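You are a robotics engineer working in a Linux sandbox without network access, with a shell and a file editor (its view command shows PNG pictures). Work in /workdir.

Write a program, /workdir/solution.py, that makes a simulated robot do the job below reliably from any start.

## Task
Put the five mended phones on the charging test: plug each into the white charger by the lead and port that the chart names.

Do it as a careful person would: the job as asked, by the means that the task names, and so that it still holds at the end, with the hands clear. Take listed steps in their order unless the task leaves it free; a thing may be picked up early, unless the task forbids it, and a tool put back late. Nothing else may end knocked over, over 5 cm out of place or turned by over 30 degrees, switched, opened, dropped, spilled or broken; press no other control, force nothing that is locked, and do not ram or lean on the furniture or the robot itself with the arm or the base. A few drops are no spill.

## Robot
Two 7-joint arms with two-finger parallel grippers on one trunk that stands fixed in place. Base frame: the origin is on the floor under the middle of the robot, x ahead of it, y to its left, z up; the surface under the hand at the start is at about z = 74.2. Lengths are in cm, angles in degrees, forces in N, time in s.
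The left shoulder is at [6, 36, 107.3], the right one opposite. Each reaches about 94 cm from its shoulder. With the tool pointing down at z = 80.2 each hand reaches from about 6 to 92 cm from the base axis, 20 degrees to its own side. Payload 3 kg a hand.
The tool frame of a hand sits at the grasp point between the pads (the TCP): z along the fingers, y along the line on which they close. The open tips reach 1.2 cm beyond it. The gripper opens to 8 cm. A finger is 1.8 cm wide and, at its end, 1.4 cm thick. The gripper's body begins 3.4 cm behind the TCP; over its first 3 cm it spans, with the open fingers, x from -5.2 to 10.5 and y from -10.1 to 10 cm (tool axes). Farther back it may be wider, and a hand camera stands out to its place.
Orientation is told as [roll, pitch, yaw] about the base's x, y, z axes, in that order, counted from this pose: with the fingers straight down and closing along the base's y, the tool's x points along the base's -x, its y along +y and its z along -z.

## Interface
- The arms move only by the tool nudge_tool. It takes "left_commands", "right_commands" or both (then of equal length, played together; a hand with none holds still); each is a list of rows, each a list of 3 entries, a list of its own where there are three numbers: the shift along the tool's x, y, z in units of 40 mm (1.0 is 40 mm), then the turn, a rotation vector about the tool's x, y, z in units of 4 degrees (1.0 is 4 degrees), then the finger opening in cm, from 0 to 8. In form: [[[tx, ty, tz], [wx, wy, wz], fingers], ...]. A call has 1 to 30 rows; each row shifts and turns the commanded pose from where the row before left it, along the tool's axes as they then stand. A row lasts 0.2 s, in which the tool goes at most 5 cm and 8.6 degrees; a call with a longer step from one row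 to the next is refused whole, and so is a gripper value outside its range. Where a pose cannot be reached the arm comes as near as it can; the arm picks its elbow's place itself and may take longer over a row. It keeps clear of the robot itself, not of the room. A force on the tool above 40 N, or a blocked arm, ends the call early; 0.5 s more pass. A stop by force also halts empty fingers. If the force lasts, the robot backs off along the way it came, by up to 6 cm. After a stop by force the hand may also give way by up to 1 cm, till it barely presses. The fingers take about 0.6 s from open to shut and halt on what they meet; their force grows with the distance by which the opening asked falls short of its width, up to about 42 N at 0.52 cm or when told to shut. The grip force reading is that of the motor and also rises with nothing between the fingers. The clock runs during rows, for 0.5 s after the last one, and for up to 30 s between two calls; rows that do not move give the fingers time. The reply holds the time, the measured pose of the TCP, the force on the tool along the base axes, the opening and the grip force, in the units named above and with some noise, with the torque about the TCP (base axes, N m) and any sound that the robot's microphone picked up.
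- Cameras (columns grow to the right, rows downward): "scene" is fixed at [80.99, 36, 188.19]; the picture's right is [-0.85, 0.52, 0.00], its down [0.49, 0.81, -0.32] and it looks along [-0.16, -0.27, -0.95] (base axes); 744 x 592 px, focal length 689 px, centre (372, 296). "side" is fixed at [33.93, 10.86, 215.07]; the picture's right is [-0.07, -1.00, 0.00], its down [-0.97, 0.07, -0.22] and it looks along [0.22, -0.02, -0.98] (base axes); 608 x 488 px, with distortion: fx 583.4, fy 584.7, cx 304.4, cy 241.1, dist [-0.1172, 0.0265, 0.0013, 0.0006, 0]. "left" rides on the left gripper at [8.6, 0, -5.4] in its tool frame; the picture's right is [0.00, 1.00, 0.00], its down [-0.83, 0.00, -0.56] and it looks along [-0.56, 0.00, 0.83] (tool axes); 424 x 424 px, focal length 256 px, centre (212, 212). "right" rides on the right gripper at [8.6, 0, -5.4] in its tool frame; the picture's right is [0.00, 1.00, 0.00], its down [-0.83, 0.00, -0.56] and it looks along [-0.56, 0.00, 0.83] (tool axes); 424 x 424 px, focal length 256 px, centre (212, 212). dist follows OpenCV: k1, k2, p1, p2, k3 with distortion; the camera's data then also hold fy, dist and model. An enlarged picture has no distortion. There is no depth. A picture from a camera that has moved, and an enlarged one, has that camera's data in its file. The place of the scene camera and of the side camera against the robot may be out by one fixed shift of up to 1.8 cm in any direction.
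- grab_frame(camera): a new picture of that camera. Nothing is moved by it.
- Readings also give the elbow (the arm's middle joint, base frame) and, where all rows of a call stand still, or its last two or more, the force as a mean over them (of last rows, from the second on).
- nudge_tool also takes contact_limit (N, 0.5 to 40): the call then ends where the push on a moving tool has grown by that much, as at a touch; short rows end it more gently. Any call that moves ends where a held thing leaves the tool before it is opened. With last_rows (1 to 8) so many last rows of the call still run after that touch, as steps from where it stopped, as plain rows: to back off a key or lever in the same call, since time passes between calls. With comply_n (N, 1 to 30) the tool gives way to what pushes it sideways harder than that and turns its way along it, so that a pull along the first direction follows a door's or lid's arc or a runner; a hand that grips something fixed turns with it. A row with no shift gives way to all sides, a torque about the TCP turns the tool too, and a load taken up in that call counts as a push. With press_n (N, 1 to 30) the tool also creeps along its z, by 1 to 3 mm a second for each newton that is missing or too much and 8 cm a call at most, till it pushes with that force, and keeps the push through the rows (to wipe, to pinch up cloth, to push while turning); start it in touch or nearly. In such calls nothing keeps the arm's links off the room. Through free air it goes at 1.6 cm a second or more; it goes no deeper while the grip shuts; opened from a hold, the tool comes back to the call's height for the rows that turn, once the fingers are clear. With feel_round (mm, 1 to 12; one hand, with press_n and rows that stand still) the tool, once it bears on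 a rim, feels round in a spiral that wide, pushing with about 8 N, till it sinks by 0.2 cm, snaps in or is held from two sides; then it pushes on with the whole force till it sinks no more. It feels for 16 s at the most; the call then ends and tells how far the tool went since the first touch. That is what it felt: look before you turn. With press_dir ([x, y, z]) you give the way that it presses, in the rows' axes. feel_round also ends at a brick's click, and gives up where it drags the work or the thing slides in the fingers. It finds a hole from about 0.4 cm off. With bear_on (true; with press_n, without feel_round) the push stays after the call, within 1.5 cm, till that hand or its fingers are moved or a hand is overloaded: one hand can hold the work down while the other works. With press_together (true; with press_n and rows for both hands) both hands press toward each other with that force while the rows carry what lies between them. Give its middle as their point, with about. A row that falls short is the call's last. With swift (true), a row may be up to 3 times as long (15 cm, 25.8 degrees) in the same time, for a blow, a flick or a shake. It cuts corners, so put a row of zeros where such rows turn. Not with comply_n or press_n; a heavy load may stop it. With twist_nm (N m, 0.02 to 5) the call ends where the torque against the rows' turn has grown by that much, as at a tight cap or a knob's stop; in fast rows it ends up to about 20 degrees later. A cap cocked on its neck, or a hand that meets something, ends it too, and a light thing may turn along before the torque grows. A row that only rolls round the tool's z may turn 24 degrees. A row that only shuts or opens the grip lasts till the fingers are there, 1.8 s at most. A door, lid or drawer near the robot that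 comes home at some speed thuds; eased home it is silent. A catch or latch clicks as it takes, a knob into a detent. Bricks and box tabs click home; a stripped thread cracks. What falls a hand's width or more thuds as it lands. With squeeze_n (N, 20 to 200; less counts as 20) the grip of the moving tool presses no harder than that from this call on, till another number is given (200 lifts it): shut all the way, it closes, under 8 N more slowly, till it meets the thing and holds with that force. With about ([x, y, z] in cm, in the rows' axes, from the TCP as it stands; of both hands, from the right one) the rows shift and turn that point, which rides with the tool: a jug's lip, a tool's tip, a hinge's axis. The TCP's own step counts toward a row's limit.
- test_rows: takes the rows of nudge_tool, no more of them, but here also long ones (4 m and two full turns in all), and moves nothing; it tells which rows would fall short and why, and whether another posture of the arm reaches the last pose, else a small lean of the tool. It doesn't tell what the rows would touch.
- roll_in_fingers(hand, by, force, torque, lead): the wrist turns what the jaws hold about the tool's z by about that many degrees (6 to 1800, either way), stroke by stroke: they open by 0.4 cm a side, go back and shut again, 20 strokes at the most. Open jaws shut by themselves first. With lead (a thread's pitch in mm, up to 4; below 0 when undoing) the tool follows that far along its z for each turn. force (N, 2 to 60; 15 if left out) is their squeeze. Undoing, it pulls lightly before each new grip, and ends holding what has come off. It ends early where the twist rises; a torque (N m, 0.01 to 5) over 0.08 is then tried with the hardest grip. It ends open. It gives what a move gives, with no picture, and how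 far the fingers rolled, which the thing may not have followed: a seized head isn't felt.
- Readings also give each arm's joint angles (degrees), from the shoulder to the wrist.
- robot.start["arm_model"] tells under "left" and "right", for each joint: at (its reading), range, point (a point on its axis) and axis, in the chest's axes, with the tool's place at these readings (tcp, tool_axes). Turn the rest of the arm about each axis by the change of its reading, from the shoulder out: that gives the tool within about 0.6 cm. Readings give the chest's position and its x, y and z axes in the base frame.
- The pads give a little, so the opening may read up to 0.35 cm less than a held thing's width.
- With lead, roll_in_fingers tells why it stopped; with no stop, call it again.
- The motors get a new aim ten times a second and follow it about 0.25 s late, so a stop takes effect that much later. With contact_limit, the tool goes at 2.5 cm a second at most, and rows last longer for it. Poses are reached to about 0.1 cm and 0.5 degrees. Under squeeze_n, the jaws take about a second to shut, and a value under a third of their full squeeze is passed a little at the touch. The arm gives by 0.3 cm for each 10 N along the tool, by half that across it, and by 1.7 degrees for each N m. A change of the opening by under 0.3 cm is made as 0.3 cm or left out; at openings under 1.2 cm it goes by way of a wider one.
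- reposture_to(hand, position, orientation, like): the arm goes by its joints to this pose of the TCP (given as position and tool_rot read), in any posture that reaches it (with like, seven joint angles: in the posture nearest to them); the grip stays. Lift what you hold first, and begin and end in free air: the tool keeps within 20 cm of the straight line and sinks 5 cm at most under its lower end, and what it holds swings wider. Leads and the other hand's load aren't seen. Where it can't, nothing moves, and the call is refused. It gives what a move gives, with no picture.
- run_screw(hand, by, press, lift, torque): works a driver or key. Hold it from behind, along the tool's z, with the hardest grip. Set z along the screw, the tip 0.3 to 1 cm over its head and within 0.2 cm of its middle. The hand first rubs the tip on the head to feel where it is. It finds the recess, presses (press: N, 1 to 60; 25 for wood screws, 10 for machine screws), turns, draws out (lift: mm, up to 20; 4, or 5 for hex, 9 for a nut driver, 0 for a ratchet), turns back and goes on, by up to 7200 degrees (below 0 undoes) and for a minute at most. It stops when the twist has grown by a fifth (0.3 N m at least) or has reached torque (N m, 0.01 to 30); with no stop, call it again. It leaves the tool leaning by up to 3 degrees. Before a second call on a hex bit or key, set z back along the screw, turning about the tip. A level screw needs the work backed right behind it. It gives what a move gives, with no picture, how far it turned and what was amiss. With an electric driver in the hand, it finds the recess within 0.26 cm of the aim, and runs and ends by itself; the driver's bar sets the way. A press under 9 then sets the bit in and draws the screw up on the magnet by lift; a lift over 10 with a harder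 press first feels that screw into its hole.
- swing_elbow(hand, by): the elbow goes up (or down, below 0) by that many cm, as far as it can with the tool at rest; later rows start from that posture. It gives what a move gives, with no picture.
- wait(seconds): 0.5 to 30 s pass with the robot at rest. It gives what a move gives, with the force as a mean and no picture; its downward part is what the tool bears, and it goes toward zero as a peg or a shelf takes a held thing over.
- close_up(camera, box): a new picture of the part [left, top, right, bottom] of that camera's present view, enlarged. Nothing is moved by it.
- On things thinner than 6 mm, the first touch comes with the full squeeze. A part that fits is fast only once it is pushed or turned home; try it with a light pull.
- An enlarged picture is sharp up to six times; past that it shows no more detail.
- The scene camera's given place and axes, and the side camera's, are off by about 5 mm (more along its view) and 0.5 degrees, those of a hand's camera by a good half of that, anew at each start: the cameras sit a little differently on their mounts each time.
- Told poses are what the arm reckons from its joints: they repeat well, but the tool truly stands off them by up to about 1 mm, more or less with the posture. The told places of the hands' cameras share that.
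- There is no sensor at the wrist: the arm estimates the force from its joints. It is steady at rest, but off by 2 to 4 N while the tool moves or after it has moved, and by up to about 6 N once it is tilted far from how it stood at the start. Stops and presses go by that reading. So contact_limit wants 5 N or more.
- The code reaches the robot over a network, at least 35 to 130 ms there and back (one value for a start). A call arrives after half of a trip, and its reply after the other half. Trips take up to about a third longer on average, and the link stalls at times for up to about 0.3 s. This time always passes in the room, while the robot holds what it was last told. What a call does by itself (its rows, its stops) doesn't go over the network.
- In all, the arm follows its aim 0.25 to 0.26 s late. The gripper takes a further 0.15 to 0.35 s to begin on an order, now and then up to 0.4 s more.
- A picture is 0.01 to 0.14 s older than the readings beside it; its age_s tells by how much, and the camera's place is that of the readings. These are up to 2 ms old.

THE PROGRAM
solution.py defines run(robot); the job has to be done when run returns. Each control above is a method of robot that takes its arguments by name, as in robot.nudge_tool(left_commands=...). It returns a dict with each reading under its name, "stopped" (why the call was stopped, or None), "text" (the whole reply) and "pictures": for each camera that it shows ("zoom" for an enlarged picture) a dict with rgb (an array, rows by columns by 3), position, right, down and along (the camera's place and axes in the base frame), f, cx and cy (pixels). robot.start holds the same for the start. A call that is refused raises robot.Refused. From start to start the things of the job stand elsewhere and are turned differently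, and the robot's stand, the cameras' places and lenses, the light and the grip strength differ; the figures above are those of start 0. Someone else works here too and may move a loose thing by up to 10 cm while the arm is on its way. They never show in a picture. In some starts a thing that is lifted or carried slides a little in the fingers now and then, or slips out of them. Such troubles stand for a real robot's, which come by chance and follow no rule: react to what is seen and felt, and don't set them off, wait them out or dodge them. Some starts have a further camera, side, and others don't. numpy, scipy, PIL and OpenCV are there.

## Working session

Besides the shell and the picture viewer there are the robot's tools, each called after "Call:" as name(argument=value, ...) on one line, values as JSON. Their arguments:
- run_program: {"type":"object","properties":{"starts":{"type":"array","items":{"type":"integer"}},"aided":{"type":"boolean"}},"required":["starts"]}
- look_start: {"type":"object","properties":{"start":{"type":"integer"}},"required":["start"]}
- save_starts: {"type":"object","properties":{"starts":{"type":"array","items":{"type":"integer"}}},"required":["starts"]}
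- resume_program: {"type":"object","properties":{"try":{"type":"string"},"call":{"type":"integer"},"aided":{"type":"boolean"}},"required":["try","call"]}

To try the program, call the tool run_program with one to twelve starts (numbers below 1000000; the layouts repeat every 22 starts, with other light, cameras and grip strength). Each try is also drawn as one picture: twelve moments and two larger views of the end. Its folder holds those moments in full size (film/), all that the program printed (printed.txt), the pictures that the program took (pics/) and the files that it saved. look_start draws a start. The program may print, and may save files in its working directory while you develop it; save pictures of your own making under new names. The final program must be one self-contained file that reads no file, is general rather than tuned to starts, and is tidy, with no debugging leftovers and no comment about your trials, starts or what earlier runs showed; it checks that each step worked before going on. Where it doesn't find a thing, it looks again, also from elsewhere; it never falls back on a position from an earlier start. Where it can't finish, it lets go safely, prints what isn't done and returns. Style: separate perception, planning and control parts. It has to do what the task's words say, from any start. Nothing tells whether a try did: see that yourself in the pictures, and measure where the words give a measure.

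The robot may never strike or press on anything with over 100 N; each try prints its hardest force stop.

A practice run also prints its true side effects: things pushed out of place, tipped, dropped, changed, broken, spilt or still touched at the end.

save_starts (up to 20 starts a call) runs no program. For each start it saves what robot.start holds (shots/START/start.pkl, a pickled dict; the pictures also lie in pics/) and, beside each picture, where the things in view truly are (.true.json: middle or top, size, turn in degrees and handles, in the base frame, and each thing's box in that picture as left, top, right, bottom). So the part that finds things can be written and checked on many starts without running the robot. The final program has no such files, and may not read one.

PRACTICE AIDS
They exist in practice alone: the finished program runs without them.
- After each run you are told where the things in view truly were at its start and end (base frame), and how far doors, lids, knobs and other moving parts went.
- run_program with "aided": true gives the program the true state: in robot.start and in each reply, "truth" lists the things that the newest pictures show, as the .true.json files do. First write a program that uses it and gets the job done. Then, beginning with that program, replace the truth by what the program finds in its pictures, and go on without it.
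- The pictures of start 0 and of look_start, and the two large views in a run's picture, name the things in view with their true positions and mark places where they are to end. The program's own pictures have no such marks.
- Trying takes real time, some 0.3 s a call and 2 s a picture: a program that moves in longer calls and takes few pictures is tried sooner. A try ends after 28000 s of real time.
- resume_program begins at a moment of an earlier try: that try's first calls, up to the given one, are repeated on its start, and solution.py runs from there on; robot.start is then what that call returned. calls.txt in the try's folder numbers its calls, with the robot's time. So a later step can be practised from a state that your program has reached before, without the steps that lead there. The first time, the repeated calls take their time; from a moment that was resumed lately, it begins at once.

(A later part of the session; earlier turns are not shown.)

```bash
cd /workdir && cat dev/base.py && cat dev/aided.py && cat runs/012_start12/printed.txt
```

```text
import time, pickle
import numpy as np, cv2
from scipy.spatial.transform import Rotation as Rot
DOWN = np.diag([-1.0, 1.0, -1.0])
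def rpy(r,p,y): return Rot.from_euler('xyz',[r,p,y],degrees=True).as_matrix()@DOWN
class Bot:
    def __init__(s, robot):
        s.r=robot; s.last=robot.start; s.n=0
    def pose(s,h):
        return np.array(s.last[h+'_position'],float), rpy(*s.last[h+'_tool_rot'])
    def rows(s,p,R,p1,R1,f,step=4.0,turn=7.5):
        rv=Rot.from_matrix(R.T@R1).as_rotvec()
        n=int(max(1,np.ceil(np.linalg.norm(p1-p)/step),np.ceil(np.degrees(np.linalg.norm(rv))/turn)))
        out=[]
        for i in range(n):
            Ri=R@Rot.from_rotvec(rv*i/n).as_matrix()
            out.append([(Ri.T@(p1-p)/n/4).tolist(),(np.degrees(rv)/n/4).tolist(),f])
        return out
    def go(s,h,p1,R1=None,f=8,step=4.0,turn=7.5,**k):
        p,R=s.pose(h)
        if R1 is None: R1=R
        rows=s.rows(p,R,np.array(p1,float),R1,f,step,turn)
        for i in range(0,len(rows),30):
            t=time.time()
            s.last=s.r.nudge_tool(**{h+'_commands':rows[i:i+30]},**k)
            L=s.last
            print('go',h,np.round(p1,2),'->',L[h+'_position'],L[h+'_tool_rot'],'F',L[h+'_force'],'open',L[h+'_opening'],L[h+'_grip_force'],L['stopped'],'t',L['t'],list(L.get('pictures',{})),'%.1fs'%(time.time()-t))
            if L['stopped']: break
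        return s.last
    def snap(s,cam,name,box=None):
        t=time.time()
        r=s.r.grab_frame(camera=cam) if box is None else s.r.close_up(camera=cam,box=[int(b) for b in box])
        pic=r['pictures'][cam if box is None else 'zoom']
        cv2.imwrite(name+'.png',pic['rgb'][...,::-1].copy())
        pickle.dump((pic,{k:v for k,v in s.last.items() if k not in('pictures',)}),open(name+'.pkl','wb'))
        print('snap',name,pic['rgb'].shape,pic['f'],pic['cx'],pic['cy'],pic['position'],list(r.keys())[:30] if s.n==0 else '','%.1fs'%(time.time()-t)); s.n+=1
        return pic
def proj(pic,P):
    d=np.asarray(P,float)-pic['position']; z=d@pic['along']
    return np.stack([pic['cx']+pic['f']*(d@pic['right'])/z,pic['cy']+pic['f']*(d@pic['down'])/z],-1)
def ray(pic,uv):
    v=pic['along']+pic['right']*(uv[0]-pic['cx'])/pic['f']+pic['down']*(uv[1]-pic['cy'])/pic['f']
    return v/np.linalg.norm(v)
def campic(b,h):
    p,R=b.pose(h)
    return dict(position=p+R@[8.6,0,-5.4],right=R@[0,1,0],down=R@[-.8273,0,-.5618],along=R@[-.5618,0,.8273],f=256.3,cx=212,cy=212)
def zoom(b,h,P,name,half=35):
    u=proj(campic(b,h),P); u=np.clip(u,half,424-half)
    return b.snap(h,name,[u[0]-half,u[1]-half,u[0]+half,u[1]+half])
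def truth(b,cam='scene',key=None):
    r=b.r.grab_frame(camera=cam)
    T={t['name']:t for t in r['truth']}
    if key:
        for n,t in T.items():
            if key in n: print('   T',{k:v for k,v in t.items() if k!='size'})
    return T
def fine(b,h,p,R,f,n=3):
    for i in range(n):
        b.go(h,p,R,f)
        q,Q=b.pose(h)
        if np.linalg.norm(q-p)<.03: break
def both(b,pl,Rl,pr,Rr,f=8):
    a=b.rows(*b.pose('left'),np.array(pl,float),Rl,f); c=b.rows(*b.pose('right'),np.array(pr,float),Rr,f)
    n=max(len(a),len(c)); Z=[[[0,0,0],[0,0,0],f]]
    b.last=b.r.nudge_tool(left_commands=a+Z*(n-len(a)),right_commands=c+Z*(n-len(c)))
def hires(b,cam,name,k=2):
    s=424//k; tiles=[]
    for j in range(k):
        row=[]
        for i in range(k):
            p=b.r.close_up(camera=cam,box=[i*s,j*s,(i+1)*s,(j+1)*s])['pictures']['zoom']; row.append(p['rgb'])
            if i==j==0: first=p
        tiles.append(np.hstack(row))
    pic=dict(first,rgb=np.vstack(tiles))
    cv2.imwrite(name+'.png',pic['rgb'][...,::-1].copy())
    pickle.dump((pic,{k:v for k,v in b.last.items() if k not in('pictures',)}),open(name+'.pkl','wb'))
    return pic
def grip(b,h,f,n=3,**k):
    b.last=b.r.nudge_tool(**{h+'_commands':[[[0,0,0],[0,0,0],f]]*n},**k); print('grip',b.last[h+'_opening'],b.last[h+'_grip_force'],b.last['stopped'])
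def extra(L):
    return [l for l in L['text'].split('\n') if not l.startswith(('left_','right_','t:','chest')) and 'joints allow' not in l]
def rel(b,h,v,f,n=1,rot=None,**k):
    p,R=b.pose(h)
    w=[0,0,0] if rot is None else (R.T@np.array(rot)/4/n).tolist()
    b.last=L=b.r.nudge_tool(**{h+'_commands':[[(R.T@np.array(v)/4/n).tolist(),w,f]]*n},**k)
    print('rel',v,L[h+'_position'],L[h+'_tool_rot'],'F',L[h+'_force'],L[h+'_opening'],[e[:150] for e in extra(L)])
import os
CH={'green':(2,0,'oval'),'red':(4,1,'small'),'yellow':(1,2,'oval'),'white':(5,3,'small'),'blue':(3,4,'oval')}
LAND={'blue':-6,'white':-11.3,'yellow':3.4,'red':3.2,'green':11.5}
SIDE={'blue':-1,'white':-1,'yellow':-1,'red':1,'green':1}
HOME={'left':[35,34,105],'right':[35,-36,105]}
def margin(h,p,R):
    S=np.array([6,36 if h=='left' else -36,107.3]); q=np.array(p)-20.7*R[:,2]; d=q-S; a=d@R[:,2]
    return 71.9-np.hypot(a,np.linalg.norm(d-a*R[:,2])-8.8)
class A:
    def __init__(s,robot): s.b=Bot(robot); s.r=robot; s.act=None; s.k=0; s.T={}
    def upd(s,cam):
        for t in s.r.grab_frame(camera=cam)['truth']: s.T[t['name']]=t
    def shot(s,h,tag,P=None,half=50):
        s.k+=1; n='%03d_%s'%(s.k,tag)
        if P is None: r=s.r.grab_frame(camera=h); pic=r['pictures'][h]
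        else:
            u=np.clip(proj(campic(s.b,h),P),half,424-half)
            r=s.r.close_up(camera=h,box=[int(u[0])-half,int(u[1])-half,int(u[0])+half,int(u[1])+half]); pic=r['pictures']['zoom']
        for t in r['truth']: s.T[t['name']]=t
        cv2.imwrite(n+'.png',pic['rgb'][...,::-1].copy())
        pickle.dump((pic,dict({k:v for k,v in s.b.last.items() if k!='pictures'},truth=r['truth'],hand=h)),open(n+'.pkl','wb'))
    def use(s,h):
        if s.act and s.act!=h:
            p,R=s.b.pose(s.act); s.b.go(s.act,[p[0]-3,p[1],98],R); s.b.go(s.act,HOME[s.act],rpy(0,0,0))
        s.act=h
    def grasp_pose(s,name):
        t=s.T[name]; a=t['yaw']+90; d=np.array([np.cos(np.radians(a)),np.sin(np.radians(a)),0])
        big='large' in name
        p=np.array(t['centre'])-d*(.75 if big else .7); p[2]=t['centre'][2]+(1.05 if big else 1.13)
        return p,rpy(0,-15,a),d
    def pick(s,name,goal,goalR):
        b=s.b; p,R,d=s.grasp_pose(name)
        h=max(('left','right'),key=lambda h:min(margin(h,p,R),margin(h,goal,goalR))+(2 if h==s.act else 0))
        s.use(h); f=2.5 if 'large' in name else 2.1
        q,Q=b.pose(h)
        if q[2]<88: b.go(h,[q[0],q[1],88],Q,f)
        b.go(h,p+[0,0,14]+d*3,R@Rot.from_euler('y',15,degrees=True).as_matrix(),8); s.shot(h,'top'); s.shot(h,'topz_'+name.replace(' ','_'),s.T[name]['centre'],50)
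        p,R,d=s.grasp_pose(name)
        b.go(h,p+[0,0,5],R,f); s.shot(h,'hov_'+name.replace(' ','_'),s.T[name]['centre'],50)
        print('PICK',name,s.T[name])
        p,R,d=s.grasp_pose(name)
        b.go(h,p+[0,0,1.5],R,f); b.go(h,p,R,f,step=.5,contact_limit=10); grip(b,h,0)
        s.shot(h,'grip_'+name.replace(' ','_'),s.T[name]['centre'],50)
        return h
    def insert(s,h,name,port,metal,ln):
        b=s.b; R=rpy(0,-15,0)
        for k in range(4):
            s.shot(h,'held_'+name.replace(' ','_'),b.pose(h)[0]+[0.3,0,-.5],50)
            t=s.T[name]; p,Q=b.pose(h); print('HELD',t)
            R=rpy(0,-15+t['tilt']-90+(b.last[h+'_tool_rot'][1]+15),0)
            off=R@Q.T@(np.array(t['centre'])-p)
            g=np.array(port)-[ln/2+.25,0,0]-off
            fine(b,h,g,R,0,2); s.shot(h,'pre_'+name.replace(' ','_'),np.array(port)-[1.5,0,0],50)
            rel(b,h,[metal+.25+1.1,0,0],0,n=14,contact_limit=25)
            if 'snap' in b.last['text']: break
            rel(b,h,[-1.5,0,0],0,n=2)
        s.shot(h,'in_'+name.replace(' ','_'),np.array(port)-[1.5,0,0],50)
        f=2.2 if 'large' in name else 1.9
        grip(b,h,f); rel(b,h,[-.5,0,7],f,n=4); s.shot(h,'after_'+name.replace(' ','_'),port,60); print('IN',s.T[name])
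    def plug(s,c,cx,cy):
        b=s.b; k,ph,kind=CH[c]; R=rpy(0,-15,0)
        port=np.array([cx-5.7,cy+(3-k)*3.6,76.3]); big=f'large {c} plug'; sm=f'{kind} {c} plug'
        h=s.pick(big,port+[-1.5,0,1],R); p,Q=b.pose(h)
        b.go(h,p+[0,0,25],Q,0,step=2.5); s.upd('scene'); print('HANG',s.T[sm])
        land=np.array([port[0]-6.5,cy+LAND[c]-4.4*SIDE[c],100.6])
        b.go(h,land,R,0,step=2,turn=5); b.last=s.r.wait(seconds=1); s.upd('scene'); s.upd('side'); print('HANG',s.T[sm])
        b.go(h,land-[0,0,14],R,0,step=2); s.upd('scene'); s.upd('side'); print('LAND',s.T[sm])
        b.go(h,port+[-5.5,0,5],R,0,step=2); b.go(h,port+[-5.5,0,1.05],R,0,step=2); s.shot(h,'stage')
        s.insert(h,big,port,.9,3.3)
        b.go(h,port+[-3,LAND[c]-(3-k)*3.6,16],rpy(0,0,0),8); s.shot(h,'wide')
        pp=np.array([cx,cy+(2-ph)*7.6,80.03])
        h=s.pick(sm,pp+[-1.5,0,1],R); p,Q=b.pose(h)
        b.go(h,[p[0],p[1],83],Q,0,step=2); b.go(h,pp+[-6,0,2.5],R,0,step=2); b.go(h,pp+[-4.5,0,1.1],R,0,step=2); s.shot(h,'stage')
        s.insert(h,sm,pp,.7,2.8)
        b.go(h,[cx-10,cy,100],rpy(0,0,0),8); s.shot(h,'wide')
    def park(s,c,spot,yaw):
        b=s.b; R=rpy(0,-15,yaw); h=s.pick(f'large {c} plug',list(spot)+[75.7],R); p,Q=b.pose(h)
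        b.go(h,p+[0,0,4],Q,0); b.go(h,list(spot)+[80],R,0,step=2,turn=5); b.go(h,list(spot)+[75.7],R,0,step=2); grip(b,h,2.4); rel(b,h,[0,0,6],2.4,n=2)
def run(robot):
    a=A(robot); b=a.b
    both(b,[50,20,104],rpy(0,0,0),[50,-16,104],rpy(0,0,0))
    for c in ('scene','side','left','right'): a.upd(c)
    both(b,HOME['left'],rpy(0,0,0),HOME['right'],rpy(0,0,0))
    cx,cy=71.2,-1
    a.park('yellow',[43,-6],90)
    for c in ('blue','white','yellow','red','green'): a.plug(c,cx,cy)
go left [58.62 15.56 89.65] -> [58.69, 15.69, 89.67] [0.0, -0.2, 74.3] F [-0.1, 0.2, 0.4] open 8.0 0.2 None t 6.5 [] 0.7s
go left [57.79 12.68 80.65] -> [57.81, 12.79, 80.68] [-0.1, -14.6, 73.9] F [-0.2, -0.6, -0.2] open 2.53 0.1 None t 8.5 [] 0.6s
PICK large yellow plug {'name': 'large yellow plug', 'centre': [58.0, 13.4, 74.6], 'size': [1.6, 0.8, 3.3], 'yaw': -16.0, 'tilt': 90, 'foot_top_z': [74.2, 75.0]}
go left [57.79 12.68 77.15] -> [57.87, 12.73, 77.16] [-0.1, -15.1, 74.0] F [0.8, -0.6, 0.4] open 2.53 0.1 None t 9.3 [] 0.3s
go left [57.79 12.68 75.65] -> [57.69, 12.55, 75.65] [0.1, -15.1, 74.0] F [1.2, -0.1, 1.0] open 2.53 0.1 None t 11.4 [] 0.6s
grip 1.49 41.4 None
go left [57.69 12.56 79.64] -> [57.73, 12.57, 79.61] [0.1, -15.1, 74.0] F [-0.3, -0.8, -0.3] open 1.49 40.9 None t 13.8 [] 0.7s
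go left [43 -6 80] -> [43.03, -6.06, 80.0] [0.0, -15.0, 89.8] F [1.5, 0.1, 0.0] open 1.49 40.8 None t 16.9 [] 2.7s
go left [43.  -6.  75.7] -> [43.0, -6.03, 75.72] [0.0, -14.9, 90.3] F [1.2, -0.2, 0.7] open 1.49 41.0 None t 18.1 [] 1.0s
grip 2.38 0.0 None
rel [0, 0, 6] [42.98, -6.0, 81.69] [0.0, -14.8, 90.3] F [1.5, -0.1, -1.1] 2.38 []
go left [39.98 -6.   98.  ] -> [40.08, -6.05, 97.98] [0.2, -14.8, 90.1] F [0.9, -0.5, -0.9] open 8.0 0.0 None t 22.1 [] 0.4s
go left [ 35  34 105] -> [34.78, 33.97, 105.15] [0.1, -0.2, 0.0] F [1.5, -1.1, 0.2] open 8.0 0.0 None t 25.3 [] 0.8s
go right [ 63.89 -15.87  89.65] -> [63.93, -15.74, 89.8] [0.0, -0.2, 98.5] F [-0.9, 0.8, 0.9] open 8.0 0.1 None t 28.6 [] 1.0s
go right [ 64.3  -18.84  80.65] -> [64.28, -18.97, 80.6] [-0.2, -14.7, 97.8] F [0.2, -0.6, 1.1] open 2.51 0.1 None t 30.4 [] 0.5s
PICK large blue plug {'name': 'large blue plug', 'centre': [64.2, -18.1, 74.6], 'size': [1.6, 0.8, 3.3], 'yaw': 8.0, 'tilt': 90, 'foot_top_z': [74.2, 75.0]}
go right [ 64.3  -18.84  77.15] -> [64.23, -18.72, 77.49] [0.0, -15.2, 97.8] F [0.2, 0.0, 0.7] open 2.51 0.0 stopped in row 1 (right hand): the force on the tool passed its limit at 40 N (the readings are from after the stop); the commanded pose is now the measured one t 31.5 [] 0.4s
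go right [ 64.3  -18.84  75.65] -> [64.38, -18.81, 77.36] [-0.6, -15.0, 98.0] F [-2.0, -0.2, 2.5] open 2.51 0.0 stopped in row 3 (right hand): the force on the tool changed by as much as was asked; the commanded pose now lies on the row's line, as far along as the tool got t 32.6 [] 0.5s
grip 0.0 30.4 None
go right [ 64.36 -18.79 102.37] -> [64.51, -18.74, 102.32] [0.1, -15.4, 97.7] F [-0.1, -1.5, -0.2] open 0.0 30.6 None t 36.8 [] 0.7s
HANG {'name': 'oval blue plug', 'centre': [68.6, -17.5, 74.5], 'size': [1.2, 0.7, 2.8], 'yaw': 8.0, 'tilt': 90, 'foot_top_z': [74.2, 74.9]}
go right [ 59.   -2.6 100.6] -> [58.98, -2.65, 100.55] [0.0, -15.1, 0.1] F [1.3, -0.5, 0.8] open 0.0 30.7 None t 41.4 [] 1.1s
HANG {'name': 'oval blue plug', 'centre': [68.6, -17.5, 74.5], 'size': [1.2, 0.7, 2.8], 'yaw': 8.0, 'tilt': 90, 'foot_top_z': [74.2, 74.9]}
go right [59.  -2.6 86.6] -> [58.94, -2.64, 86.56] [0.0, -14.9, 0.3] F [0.6, -0.5, 0.8] open 0.0 30.9 None t 45.0 [] 0.5s
LAND {'name': 'oval blue plug', 'centre': [68.6, -17.5, 74.5], 'size': [1.2, 0.7, 2.8], 'yaw': 8.0, 'tilt': 90, 'foot_top_z': [74.2, 74.9]}
go right [60.  -1.  81.3] -> [60.06, -0.94, 81.29] [-0.1, -14.9, -0.2] F [0.6, -1.2, 0.1] open 0.0 30.6 None t 46.3 [] 0.3s
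go right [60.   -1.   77.35] -> [59.95, -1.1, 77.26] [-0.1, -14.9, -0.2] F [0.7, -0.4, 0.4] open 0.0 30.5 None t 47.4 [] 0.3s
HELD {'name': 'large blue plug', 'centre': [64.2, -18.1, 74.6], 'size': [1.6, 0.8, 3.3], 'yaw': 8.0, 'tilt': 90, 'foot_top_z': [74.2, 75.0]}
go right [59.28 15.98 78.99] -> [59.25, 15.99, 78.98] [-0.1, -15.2, 0.1] F [1.0, -0.9, -0.5] open 0.0 31.1 None t 49.0 [] 0.4s
go right [59.28 15.98 78.99] -> [59.25, 16.02, 79.07] [0.2, -14.8, 0.1] F [-0.5, 0.1, -0.6] open 0.0 30.5 None t 49.8 [] 0.2s
rel [2.25, 0, 0] [61.57, 15.95, 79.13] [0.2, -14.8, 0.1] F [0.7, 0.6, 0.7] 0.0 ['stops so far: 1, the hardest at 40 N']
rel [-1.5, 0, 0] [60.11, 16.0, 79.08] [0.2, -14.8, 0.1] F [1.6, -1.5, 0.8] 0.0 ['stops so far: 1, the hardest at 40 N']
< truncated lines 216-343 >
...row 2 (left hand): the force on the tool passed its limit at 40 N (the readings are from after the stop); the commanded pose is now the measured one t 218.8 [] 0.3s
go left [83.84 20.22 79.68] -> [64.44, 9.9, 77.96] [-0.3, -10.7, -1.6] F [-1.7, -0.7, 0.9] open 0.03 1.0 stopped in row 2 (left hand): the force on the tool passed its limit at 42 N (the readings are from after the stop); the commanded pose is now the measured one t 219.8 [] 0.3s
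rel [2.25, 0, 0] [64.42, 9.98, 78.02] [-0.3, -10.3, -1.3] F [-1.7, 0.3, 1.1] 0.0 ['stops so far: 8, the hardest at 52 N', "stopped in row 7 (left hand): the force on the tool changed by as much as was asked; the commanded pose now lies on the row's line, as far along as th"]
rel [-1.5, 0, 0] [62.97, 9.92, 77.98] [-0.4, -10.4, -1.3] F [2.0, 0.4, 0.3] 0.0 ['stops so far: 8, the hardest at 52 N']
HELD {'name': 'large yellow plug', 'centre': [42.5, -4.5, 74.4], 'size': [1.6, 0.8, 3.3], 'yaw': 28.0, 'tilt': 90, 'foot_top_z': [74.0, 74.8]}
go left [83.72 21.08 79.98] -> [70.42, 13.88, 78.63] [0.2, -9.6, -0.8] F [-2.7, -1.2, 0.7] open 0.0 0.1 stopped in row 4 (left hand): the force on the tool passed its limit at 40 N (the readings are from after the stop); the commanded pose is now the measured one t 224.0 [] 0.5s
go left [83.72 21.08 79.98] -> [70.42, 13.9, 78.6] [0.4, -9.0, -0.6] F [-0.3, -2.2, 0.0] open 0.0 0.0 stopped in row 2 (left hand): the force on the tool passed its limit at 40 N (the readings are from after the stop); the commanded pose is now the measured one t 225.2 [] 0.5s
rel [2.25, 0, 0] [70.43, 13.88, 78.61] [0.3, -9.1, -0.4] F [-5.2, 0.7, 1.9] 0.0 ['stops so far: 10, the hardest at 52 N', "stopped in row 7 (left hand): the force on the tool changed by as much as was asked; the commanded pose now lies on the row's line, as far along as th"]
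rel [-1.5, 0, 0] [68.99, 13.94, 78.62] [0.2, -9.2, -0.9] F [2.6, 0.4, 0.1] 0.0 ['stops so far: 10, the hardest at 52 N']
grip 2.21 0.0 None
rel [-0.5, 0, 7] [68.47, 14.0, 85.65] [0.2, -9.2, -0.9] F [1.8, 0.1, -1.2] 2.21 ['stops so far: 10, the hardest at 52 N']
IN {'name': 'large yellow plug', 'centre': [42.5, -4.5, 74.4], 'size': [1.6, 0.8, 3.3], 'yaw': 28.0, 'tilt': 90, 'foot_top_z': [74.0, 74.8]}
go left [62.5  2.4 92.3] -> [62.55, 2.4, 92.32] [0.3, 0.1, -0.1] F [1.3, 0.3, -1.1] open 8.0 0.1 None t 232.4 [] 0.5s
go left [57.76  5.83 89.63] -> [57.75, 5.73, 89.55] [-0.3, 0.2, 76.2] F [1.6, -0.5, 0.3] open 8.0 0.1 None t 235.2 [] 0.9s
go left [57.03  2.92 80.63] -> [56.99, 2.96, 80.58] [0.3, -14.8, 76.0] F [0.9, 0.1, 0.6] open 2.13 0.0 None t 237.0 [] 0.5s
PICK oval yellow plug {'name': 'oval yellow plug', 'centre': [57.2, 3.6, 74.5], 'size': [1.2, 0.7, 2.8], 'yaw': -14.0, 'tilt': 90, 'foot_top_z': [74.2, 74.9]}
go left [57.03  2.92 77.13] -> [56.97, 2.87, 77.17] [-0.2, -15.2, 76.2] F [1.6, 0.3, 0.3] open 2.13 0.1 None t 237.8 [] 0.3s
go left [57.03  2.92 75.63] -> [57.11, 2.93, 75.62] [0.2, -14.7, 75.8] F [0.9, 0.1, 1.1] open 2.13 0.1 None t 239.2 [] 0.4s
grip 1.09 41.0 None
go left [57.09  2.89 83.  ] -> [57.08, 2.95, 83.0] [0.2, -14.7, 75.8] F [2.2, -0.5, -2.2] open 1.07 40.9 None t 242.2 [] 1.6s
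go left [65.2  -1.   82.53] -> [65.22, -1.08, 82.5] [0.2, -15.1, 0.0] F [-0.1, -0.6, 0.1] open 1.09 40.9 None t 245.0 [] 3.6s
go left [66.7  -1.   81.13] -> [66.69, -0.93, 81.18] [-0.1, -14.8, -0.3] F [0.9, 0.6, -1.3] open 1.09 41.1 None t 246.0 [] 1.2s
HELD {'name': 'oval yellow plug', 'centre': [67.4, -0.9, 80.1], 'size': [1.2, 0.7, 2.8], 'yaw': -90.0, 'tilt': 90, 'foot_top_z': [79.7, 80.5]}
go left [68.84 -1.04 81.11] -> [68.86, -1.0, 81.1] [-0.1, -14.8, 0.2] F [2.0, -1.7, -0.7] open 1.07 41.1 None t 246.8 [] 0.8s
go left [68.84 -1.04 81.11] -> [68.82, -1.08, 81.08] [-0.1, -14.8, 0.2] F [1.8, -1.0, -0.8] open 1.07 40.8 None t 247.6 [] 0.6s
rel [2.05, 0, 0] [69.7, -1.08, 81.09] [-0.1, -14.7, 0.2] F [-4.9, 1.5, 1.3] 1.07 ['heard: snap', 'stops so far: 10, the hardest at 52 N', "stopped in row 12 (left hand): the force on the tool changed by as much as was asked; the commanded pose now lies on the row's line, as far along as t"]
grip 1.87 0.1 None
rel [-0.5, 0, 7] [69.26, -1.11, 88.02] [0.3, -15.0, 0.0] F [0.5, -1.4, -2.5] 1.87 ['stops so far: 10, the hardest at 52 N']
IN {'name': 'oval yellow plug', 'centre': [70.4, -1.1, 80.0], 'size': [1.2, 0.7, 2.8], 'yaw': -90.0, 'tilt': 91, 'foot_top_z': [79.7, 80.4]}
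go left [ 61.2  -1.  100. ] -> [61.21, -0.96, 100.03] [-0.2, 0.1, -0.1] F [0.8, -0.5, -1.4] open 8.0 0.1 None t 255.7 [] 0.6s
go left [58.21 -0.96 98.  ] -> [58.23, -1.0, 98.07] [-0.3, 0.0, 0.0] F [1.3, -0.2, 0.6] open 8.0 0.0 None t 256.7 [] 0.3s
go left [ 35  34 105] -> [35.06, 34.04, 105.05] [-0.3, -0.1, -0.2] F [1.3, 0.5, -0.4] open 8.0 0.1 None t 259.4 [] 0.7s
go right [41.72 -0.45 89.45] -> [41.8, -0.49, 89.34] [-0.2, -0.2, -87.3] F [1.0, -1.1, 0.3] open 7.95 0.1 None t 262.4 [] 0.8s
go right [41.56  2.55 80.45] -> [41.51, 2.59, 80.51] [0.3, -15.0, -86.9] F [-0.1, -1.1, 0.2] open 2.5 0.0 None t 264.1 [] 0.5s
PICK large red plug {'name': 'large red plug', 'centre': [41.6, 1.8, 74.4], 'size': [1.6, 0.8, 3.3], 'yaw': -177.0, 'tilt': 90, 'foot_top_z': [74.0, 74.8]}
go right [41.56  2.55 76.95] -> [41.5, 2.61, 76.95] [-0.2, -14.8, -86.8] F [0.6, 0.4, 0.4] open 2.5 0.1 None t 264.9 [] 0.2s
go right [41.56  2.55 75.45] -> [41.66, 2.5, 75.44] [0.3, -15.0, -87.0] F [0.6, 0.5, 0.6] open 2.5 0.1 None t 266.3 [] 0.4s
grip 1.49 41.4 None
go right [ 41.6    2.51 100.47] -> [41.65, 2.51, 100.43] [0.2, -14.9, -87.0] F [0.6, -0.2, -0.4] open 1.49 41.1 None t 270.5 [] 2.0s
HANG {'name': 'small red plug', 'centre': [46.2, 1.8, 75.2], 'size': [1.2, 0.7, 2.7], 'yaw': -124.0, 'tilt': 41, 'foot_top_z': [73.7, 76.7]}
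go right [ 59.   -2.2 100.6] -> [59.02, -2.27, 100.6] [-0.2, -15.2, -0.2] F [0.7, -0.8, 0.2] open 1.49 40.7 None t 274.8 [] 3.2s
HANG {'name': 'small red plug', 'centre': [47.3, 1.3, 75.4], 'size': [1.2, 0.7, 2.7], 'yaw': -16.0, 'tilt': 8, 'foot_top_z': [74.0, 76.8]}
go right [59.  -2.2 86.6] -> [58.98, -2.13, 86.58] [0.0, -14.8, 0.2] F [0.6, -0.5, 2.0] open 1.49 41.2 None t 278.4 [] 1.5s
LAND {'name': 'small red plug', 'centre': [47.3, 2.3, 74.8], 'size': [1.2, 0.7, 2.7], 'yaw': -14.0, 'tilt': 61, 'foot_top_z': [73.7, 75.9]}
go right [60.  -4.6 81.3] -> [60.0, -4.6, 81.29] [0.0, -14.8, 0.1] F [-0.9, -0.5, 0.0] open 1.49 40.5 None t 279.7 [] 1.0s
go right [60.   -4.6  77.35] -> [60.05, -4.59, 77.31] [0.2, -15.4, 0.1] F [0.2, 0.3, 0.4] open 1.49 41.2 None t 280.6 [] 1.1s
HELD {'name': 'large red plug', 'centre': [60.7, -4.6, 76.3], 'size': [1.6, 0.8, 3.3], 'yaw': -90.0, 'tilt': 91, 'foot_top_z': [75.9, 76.7]}
go right [62.97 -4.58 77.32] -> [62.88, -4.62, 77.37] [0.0, -14.3, -0.3] F [0.4, -0.3, 0.5] open 1.49 41.0 None t 281.5 [] 0.9s
go right [62.97 -4.58 77.32] -> [62.99, -4.62, 77.35] [0.0, -14.3, 0.1] F [-0.4, 0.6, 0.4] open 1.49 40.4 None t 282.2 [] 0.9s
rel [2.25, 0, 0] [64.1, -4.6, 77.41] [-0.2, -13.7, 0.3] F [-0.3, -0.7, 0.8] 1.49 ['heard: snap', 'stops so far: 10, the hardest at 52 N', "stopped in row 13 (right hand): the force on the tool changed by as much as was asked; the commanded pose now lies on the row's line, as far along as "]
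grip 2.19 0.3 None
rel [-0.5, 0, 7] [63.61, -4.48, 84.4] [0.2, -14.3, 0.3] F [1.3, -1.1, -0.2] 2.19 ['stops so far: 10, the hardest at 52 N']
IN {'name': 'large red plug', 'centre': [64.7, -4.6, 76.4], 'size': [1.6, 0.8, 3.3], 'yaw': -90.0, 'tilt': 91, 'foot_top_z': [75.9, 76.8]}
go right [62.5  2.2 92.3] -> [62.48, 2.19, 92.22] [-0.2, -0.2, -0.3] F [0.2, -0.4, -0.2] open 8.0 0.1 None t 289.3 [] 0.4s
go right [59.48  2.19 98.  ] -> [59.53, 2.18, 98.02] [-0.2, -0.3, -0.3] F [0.1, -0.7, 1.0] open 8.0 0.0 None t 290.5 [] 0.3s
go right [ 35 -36 105] -> [35.03, -35.91, 105.08] [0.0, 0.0, 0.2] F [-0.6, 0.3, -0.3] open 8.0 0.1 None t 293.5 [] 0.8s
go left [47.86  4.53 89.93] -> [47.9, 4.55, 89.88] [0.2, 0.0, 76.2] F [0.6, -0.8, -0.2] open 8.0 0.0 None t 296.4 [] 0.9s
go left [48.24  5.7  80.43] -> [48.21, 5.77, 80.43] [-0.2, -15.2, 92.9] F [1.1, -0.9, 0.7] open 2.13 0.0 None t 297.7 [] 0.4s
PICK small red plug {'name': 'small red plug', 'centre': [48.2, 6.4, 74.3], 'size': [1.2, 0.7, 2.7], 'yaw': 3.0, 'tilt': 90, 'foot_top_z': [74.0, 74.7]}
go left [48.24  5.7  76.93] -> [48.28, 5.68, 76.96] [0.1, -14.8, 93.2] F [1.3, 0.3, 0.4] open 2.13 0.1 None t 298.5 [] 0.3s
go left [48.24  5.7  75.43] -> [48.24, 5.63, 75.6] [-0.2, -15.1, 92.7] F [2.7, 0.6, 6.1] open 2.14 0.2 None t 299.8 [] 0.4s
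grip 1.07 41.1 None
go left [48.3   5.61 83.  ] -> [48.19, 5.7, 82.81] [-0.2, -15.1, 92.7] F [2.2, -0.2, -1.6] open 1.07 41.2 None t 302.8 [] 0.9s
go left [65.2   6.6  82.53] -> [65.29, 6.56, 82.49] [0.0, -15.0, 0.1] F [1.0, -0.2, -1.2] open 1.07 40.6 None t 305.9 [] 2.3s
go left [66.7   6.6  81.13] -> [66.68, 6.69, 81.09] [0.1, -14.9, 0.2] F [-0.4, -0.3, -1.1] open 1.07 41.4 None t 306.7 [] 0.6s
HELD {'name': 'small red plug', 'centre': [67.5, 6.7, 79.9], 'size': [1.2, 0.7, 2.7], 'yaw': -89.0, 'tilt': 90, 'foot_top_z': [79.5, 80.2]}
go left [68.73  6.6  81.22] -> [68.74, 6.55, 81.27] [-0.5, -14.8, -0.2] F [1.5, -0.7, -1.9] open 1.07 41.0 None t 307.6 [] 0.6s
go left [68.73  6.6  81.22] -> [68.75, 6.59, 81.18] [0.0, -15.0, 0.2] F [0.8, 0.3, -0.9] open 1.07 41.5 None t 308.3 [] 0.6s
rel [2.05, 0, 0] [69.69, 6.56, 81.14] [-0.1, -14.6, 0.0] F [0.1, 0.6, -0.9] 1.07 ['heard: snap', 'stops so far: 10, the hardest at 52 N', "stopped in row 13 (left hand): the force on the tool changed by as much as was asked; the commanded pose now lies on the row's line, as far along as t"]
grip 1.87 0.0 None
rel [-0.5, 0, 7] [69.21, 6.61, 88.16] [0.4, -14.8, -0.1] F [1.9, 0.3, -1.5] 1.87 ['stops so far: 10, the hardest at 52 N']
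IN {'name': 'small red plug', 'centre': [70.4, 6.6, 80.0], 'size': [1.2, 0.7, 2.7], 'yaw': -90.0, 'tilt': 93, 'foot_top_z': [79.6, 80.4]}
go left [ 61.2  -1.  100. ] -> [61.16, -0.97, 99.95] [0.0, -0.5, 0.1] F [-0.1, -0.7, -0.9] open 8.0 0.1 None t 316.0 [] 0.4s
go left [68.11 16.27 89.65] -> [68.11, 16.26, 89.62] [-0.1, -0.1, -82.2] F [-0.2, 1.0, -0.3] open 8.0 0.1 None t 318.8 [] 0.7s
go left [67.7  19.24 80.65] -> [67.59, 19.19, 80.64] [-0.3, -14.9, -81.9] F [0.5, 0.0, -0.9] open 2.53 0.1 None t 320.1 [] 0.3s
PICK large green plug {'name': 'large green plug', 'centre': [67.8, 18.5, 74.6], 'size': [1.6, 0.8, 3.3], 'yaw': -172.0, 'tilt': 90, 'foot_top_z': [74.2, 75.0]}
go left [67.7  19.24 77.15] -> [67.68, 19.25, 77.11] [0.2, -15.0, -82.0] F [1.2, 0.0, -0.6] open 2.53 0.0 None t 320.9 [] 0.3s
go left [67.7  19.24 75.65] -> [67.69, 19.23, 75.63] [0.2, -15.0, -82.0] F [1.5, 0.0, 1.7] open 2.53 0.0 None t 322.0 [] 0.3s
grip 1.49 41.3 None
go left [ 67.71  19.28 100.67] -> [67.68, 19.29, 100.58] [-0.3, -15.1, -81.9] F [0.6, 0.5, -1.5] open 1.49 41.1 None t 326.2 [] 1.8s
HANG {'name': 'oval green plug', 'centre': [72.2, 18.7, 75.5], 'size': [1.2, 0.7, 2.8], 'yaw': -123.0, 'tilt': 40, 'foot_top_z': [74.0, 77.0]}
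go left [ 59.    6.1 100.6] -> [59.04, 6.04, 100.65] [0.1, -15.3, -0.2] F [1.4, 0.7, -1.7] open 1.49 41.6 None t 330.2 [] 3.0s
HANG {'name': 'oval green plug', 'centre': [60.0, 14.3, 75.4], 'size': [1.2, 0.7, 2.8], 'yaw': 14.0, 'tilt': 46, 'foot_top_z': [74.0, 76.9]}
go left [59.   6.1 86.6] -> [59.01, 6.18, 86.59] [0.0, -15.2, -0.2] F [1.5, 0.0, 0.8] open 1.49 40.5 None t 334.0 [] 1.6s
LAND {'name': 'oval green plug', 'centre': [59.4, 13.8, 74.8], 'size': [1.2, 0.7, 2.8], 'yaw': -61.0, 'tilt': 90, 'foot_top_z': [74.1, 75.5]}
go left [60.   2.6 81.3] -> [60.01, 2.61, 81.28] [0.1, -15.0, -0.2] F [1.3, 1.4, 0.0] open 1.49 40.4 None t 335.4 [] 1.0s
go left [60.    2.6  77.35] -> [60.02, 2.58, 77.41] [0.1, -15.0, -0.1] F [0.4, 0.9, -0.5] open 1.49 41.4 None t 336.4 [] 0.7s
HELD {'name': 'large green plug', 'centre': [60.8, 2.6, 76.4], 'size': [1.6, 0.8, 3.3], 'yaw': -91.0, 'tilt': 90, 'foot_top_z': [76.0, 76.8]}
go left [62.82  2.58 77.31] -> [62.77, 2.6, 77.26] [-0.4, -14.9, 0.4] F [2.0, -0.5, -0.3] open 1.49 40.8 None t 337.4 [] 0.8s
go left [62.82  2.58 77.31] -> [62.85, 2.55, 77.37] [0.1, -15.0, -0.2] F [0.9, 0.0, -0.4] open 1.49 40.6 None t 338.2 [] 0.6s
rel [2.25, 0, 0] [63.96, 2.56, 77.41] [0.1, -14.6, -0.1] F [-1.8, -0.1, -0.8] 1.47 ['heard: snap', 'stops so far: 10, the hardest at 52 N', "stopped in row 13 (left hand): the force on the tool changed by as much as was asked; the commanded pose now lies on the row's line, as far along as t"]
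grip 2.18 0.0 None
rel [-0.5, 0, 7] [63.56, 2.64, 84.4] [0.5, -14.8, -0.3] F [2.9, -0.7, -2.7] 2.18 ['stops so far: 10, the hardest at 52 N']
IN {'name': 'large green plug', 'centre': [64.8, 2.6, 76.4], 'size': [1.6, 0.8, 3.3], 'yaw': -90.0, 'tilt': 91, 'foot_top_z': [75.9, 76.8]}
go left [62.5 10.5 92.3] -> [62.46, 10.54, 92.23] [-0.3, -0.2, 0.0] F [0.6, -1.0, 0.6] open 7.95 0.0 None t 345.9 [] 0.4s
go left [61.65 14.14 89.63] -> [61.58, 14.03, 89.61] [0.2, -0.1, 27.5] F [0.5, -1.3, -1.2] open 7.95 0.0 None t 347.3 [] 0.4s
go left [58.98 12.78 80.63] -> [58.97, 12.91, 80.66] [-0.2, -15.1, 26.5] F [0.8, 0.8, -0.2] open 2.06 0.1 None t 349.0 [] 0.4s
PICK oval green plug {'name': 'oval green plug', 'centre': [59.6, 13.1, 74.5], 'size': [1.2, 0.7, 2.8], 'yaw': -63.0, 'tilt': 90, 'foot_top_z': [74.2, 74.9]}
go left [58.98 12.78 77.13] -> [58.98, 12.71, 77.08] [0.3, -14.7, 26.9] F [0.6, 1.3, -0.4] open 2.06 0.1 None t 349.9 [] 0.3s
go left [58.98 12.78 75.63] -> [59.0, 12.86, 75.63] [-0.1, -15.0, 27.0] F [0.6, 0.7, 0.3] open 2.06 0.1 None t 351.0 [] 0.4s
grip 1.07 40.6 None
go left [58.98 12.74 83.  ] -> [58.98, 12.86, 83.03] [-0.1, -15.0, 27.0] F [1.7, 0.6, -2.7] open 1.07 41.1 None t 354.0 [] 1.2s
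go left [65.2  14.2  82.53] -> [65.27, 14.09, 82.53] [-0.1, -15.2, 0.1] F [0.9, 1.4, -1.1] open 1.07 41.2 None t 355.3 [] 1.3s
go left [66.7  14.2  81.13] -> [66.59, 14.25, 81.14] [0.1, -14.9, 0.1] F [0.9, -0.4, -0.4] open 1.07 40.9 None t 356.3 [] 1.0s
HELD {'name': 'oval green plug', 'centre': [67.3, 14.3, 80.0], 'size': [1.2, 0.7, 2.8], 'yaw': -90.0, 'tilt': 90, 'foot_top_z': [79.7, 80.4]}
go left [68.84 14.15 81.17] -> [68.86, 14.23, 81.1] [0.2, -14.8, 0.1] F [-0.1, 0.2, -1.5] open 1.07 41.0 None t 357.1 [] 0.7s
go left [68.84 14.15 81.17] -> [68.84, 14.15, 81.21] [0.1, -14.9, 0.1] F [-0.4, 0.6, -1.9] open 1.07 41.1 None t 357.9 [] 0.5s
rel [2.05, 0, 0] [69.8, 14.13, 81.13] [-0.3, -14.5, -0.2] F [-0.1, 0.9, -0.7] 1.07 ['heard: snap', 'stops so far: 10, the hardest at 52 N', "stopped in row 13 (left hand): the force on the tool changed by as much as was asked; the commanded pose now lies on the row's line, as far along as t"]
grip 1.87 0.0 None
rel [-0.5, 0, 7] [69.33, 14.11, 88.19] [-0.4, -14.9, -0.1] F [0.8, 0.5, -0.7] 1.87 ['stops so far: 10, the hardest at 52 N']
IN {'name': 'oval green plug', 'centre': [70.5, 14.2, 80.0], 'size': [1.2, 0.7, 2.8], 'yaw': -90.0, 'tilt': 90, 'foot_top_z': [79.7, 80.4]}
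go left [ 61.2  -1.  100. ] -> [61.15, -1.01, 99.96] [0.2, 0.0, 0.2] F [-0.5, -0.6, 0.3] open 8.0 0.1 None t 366.0 [] 0.5s
```

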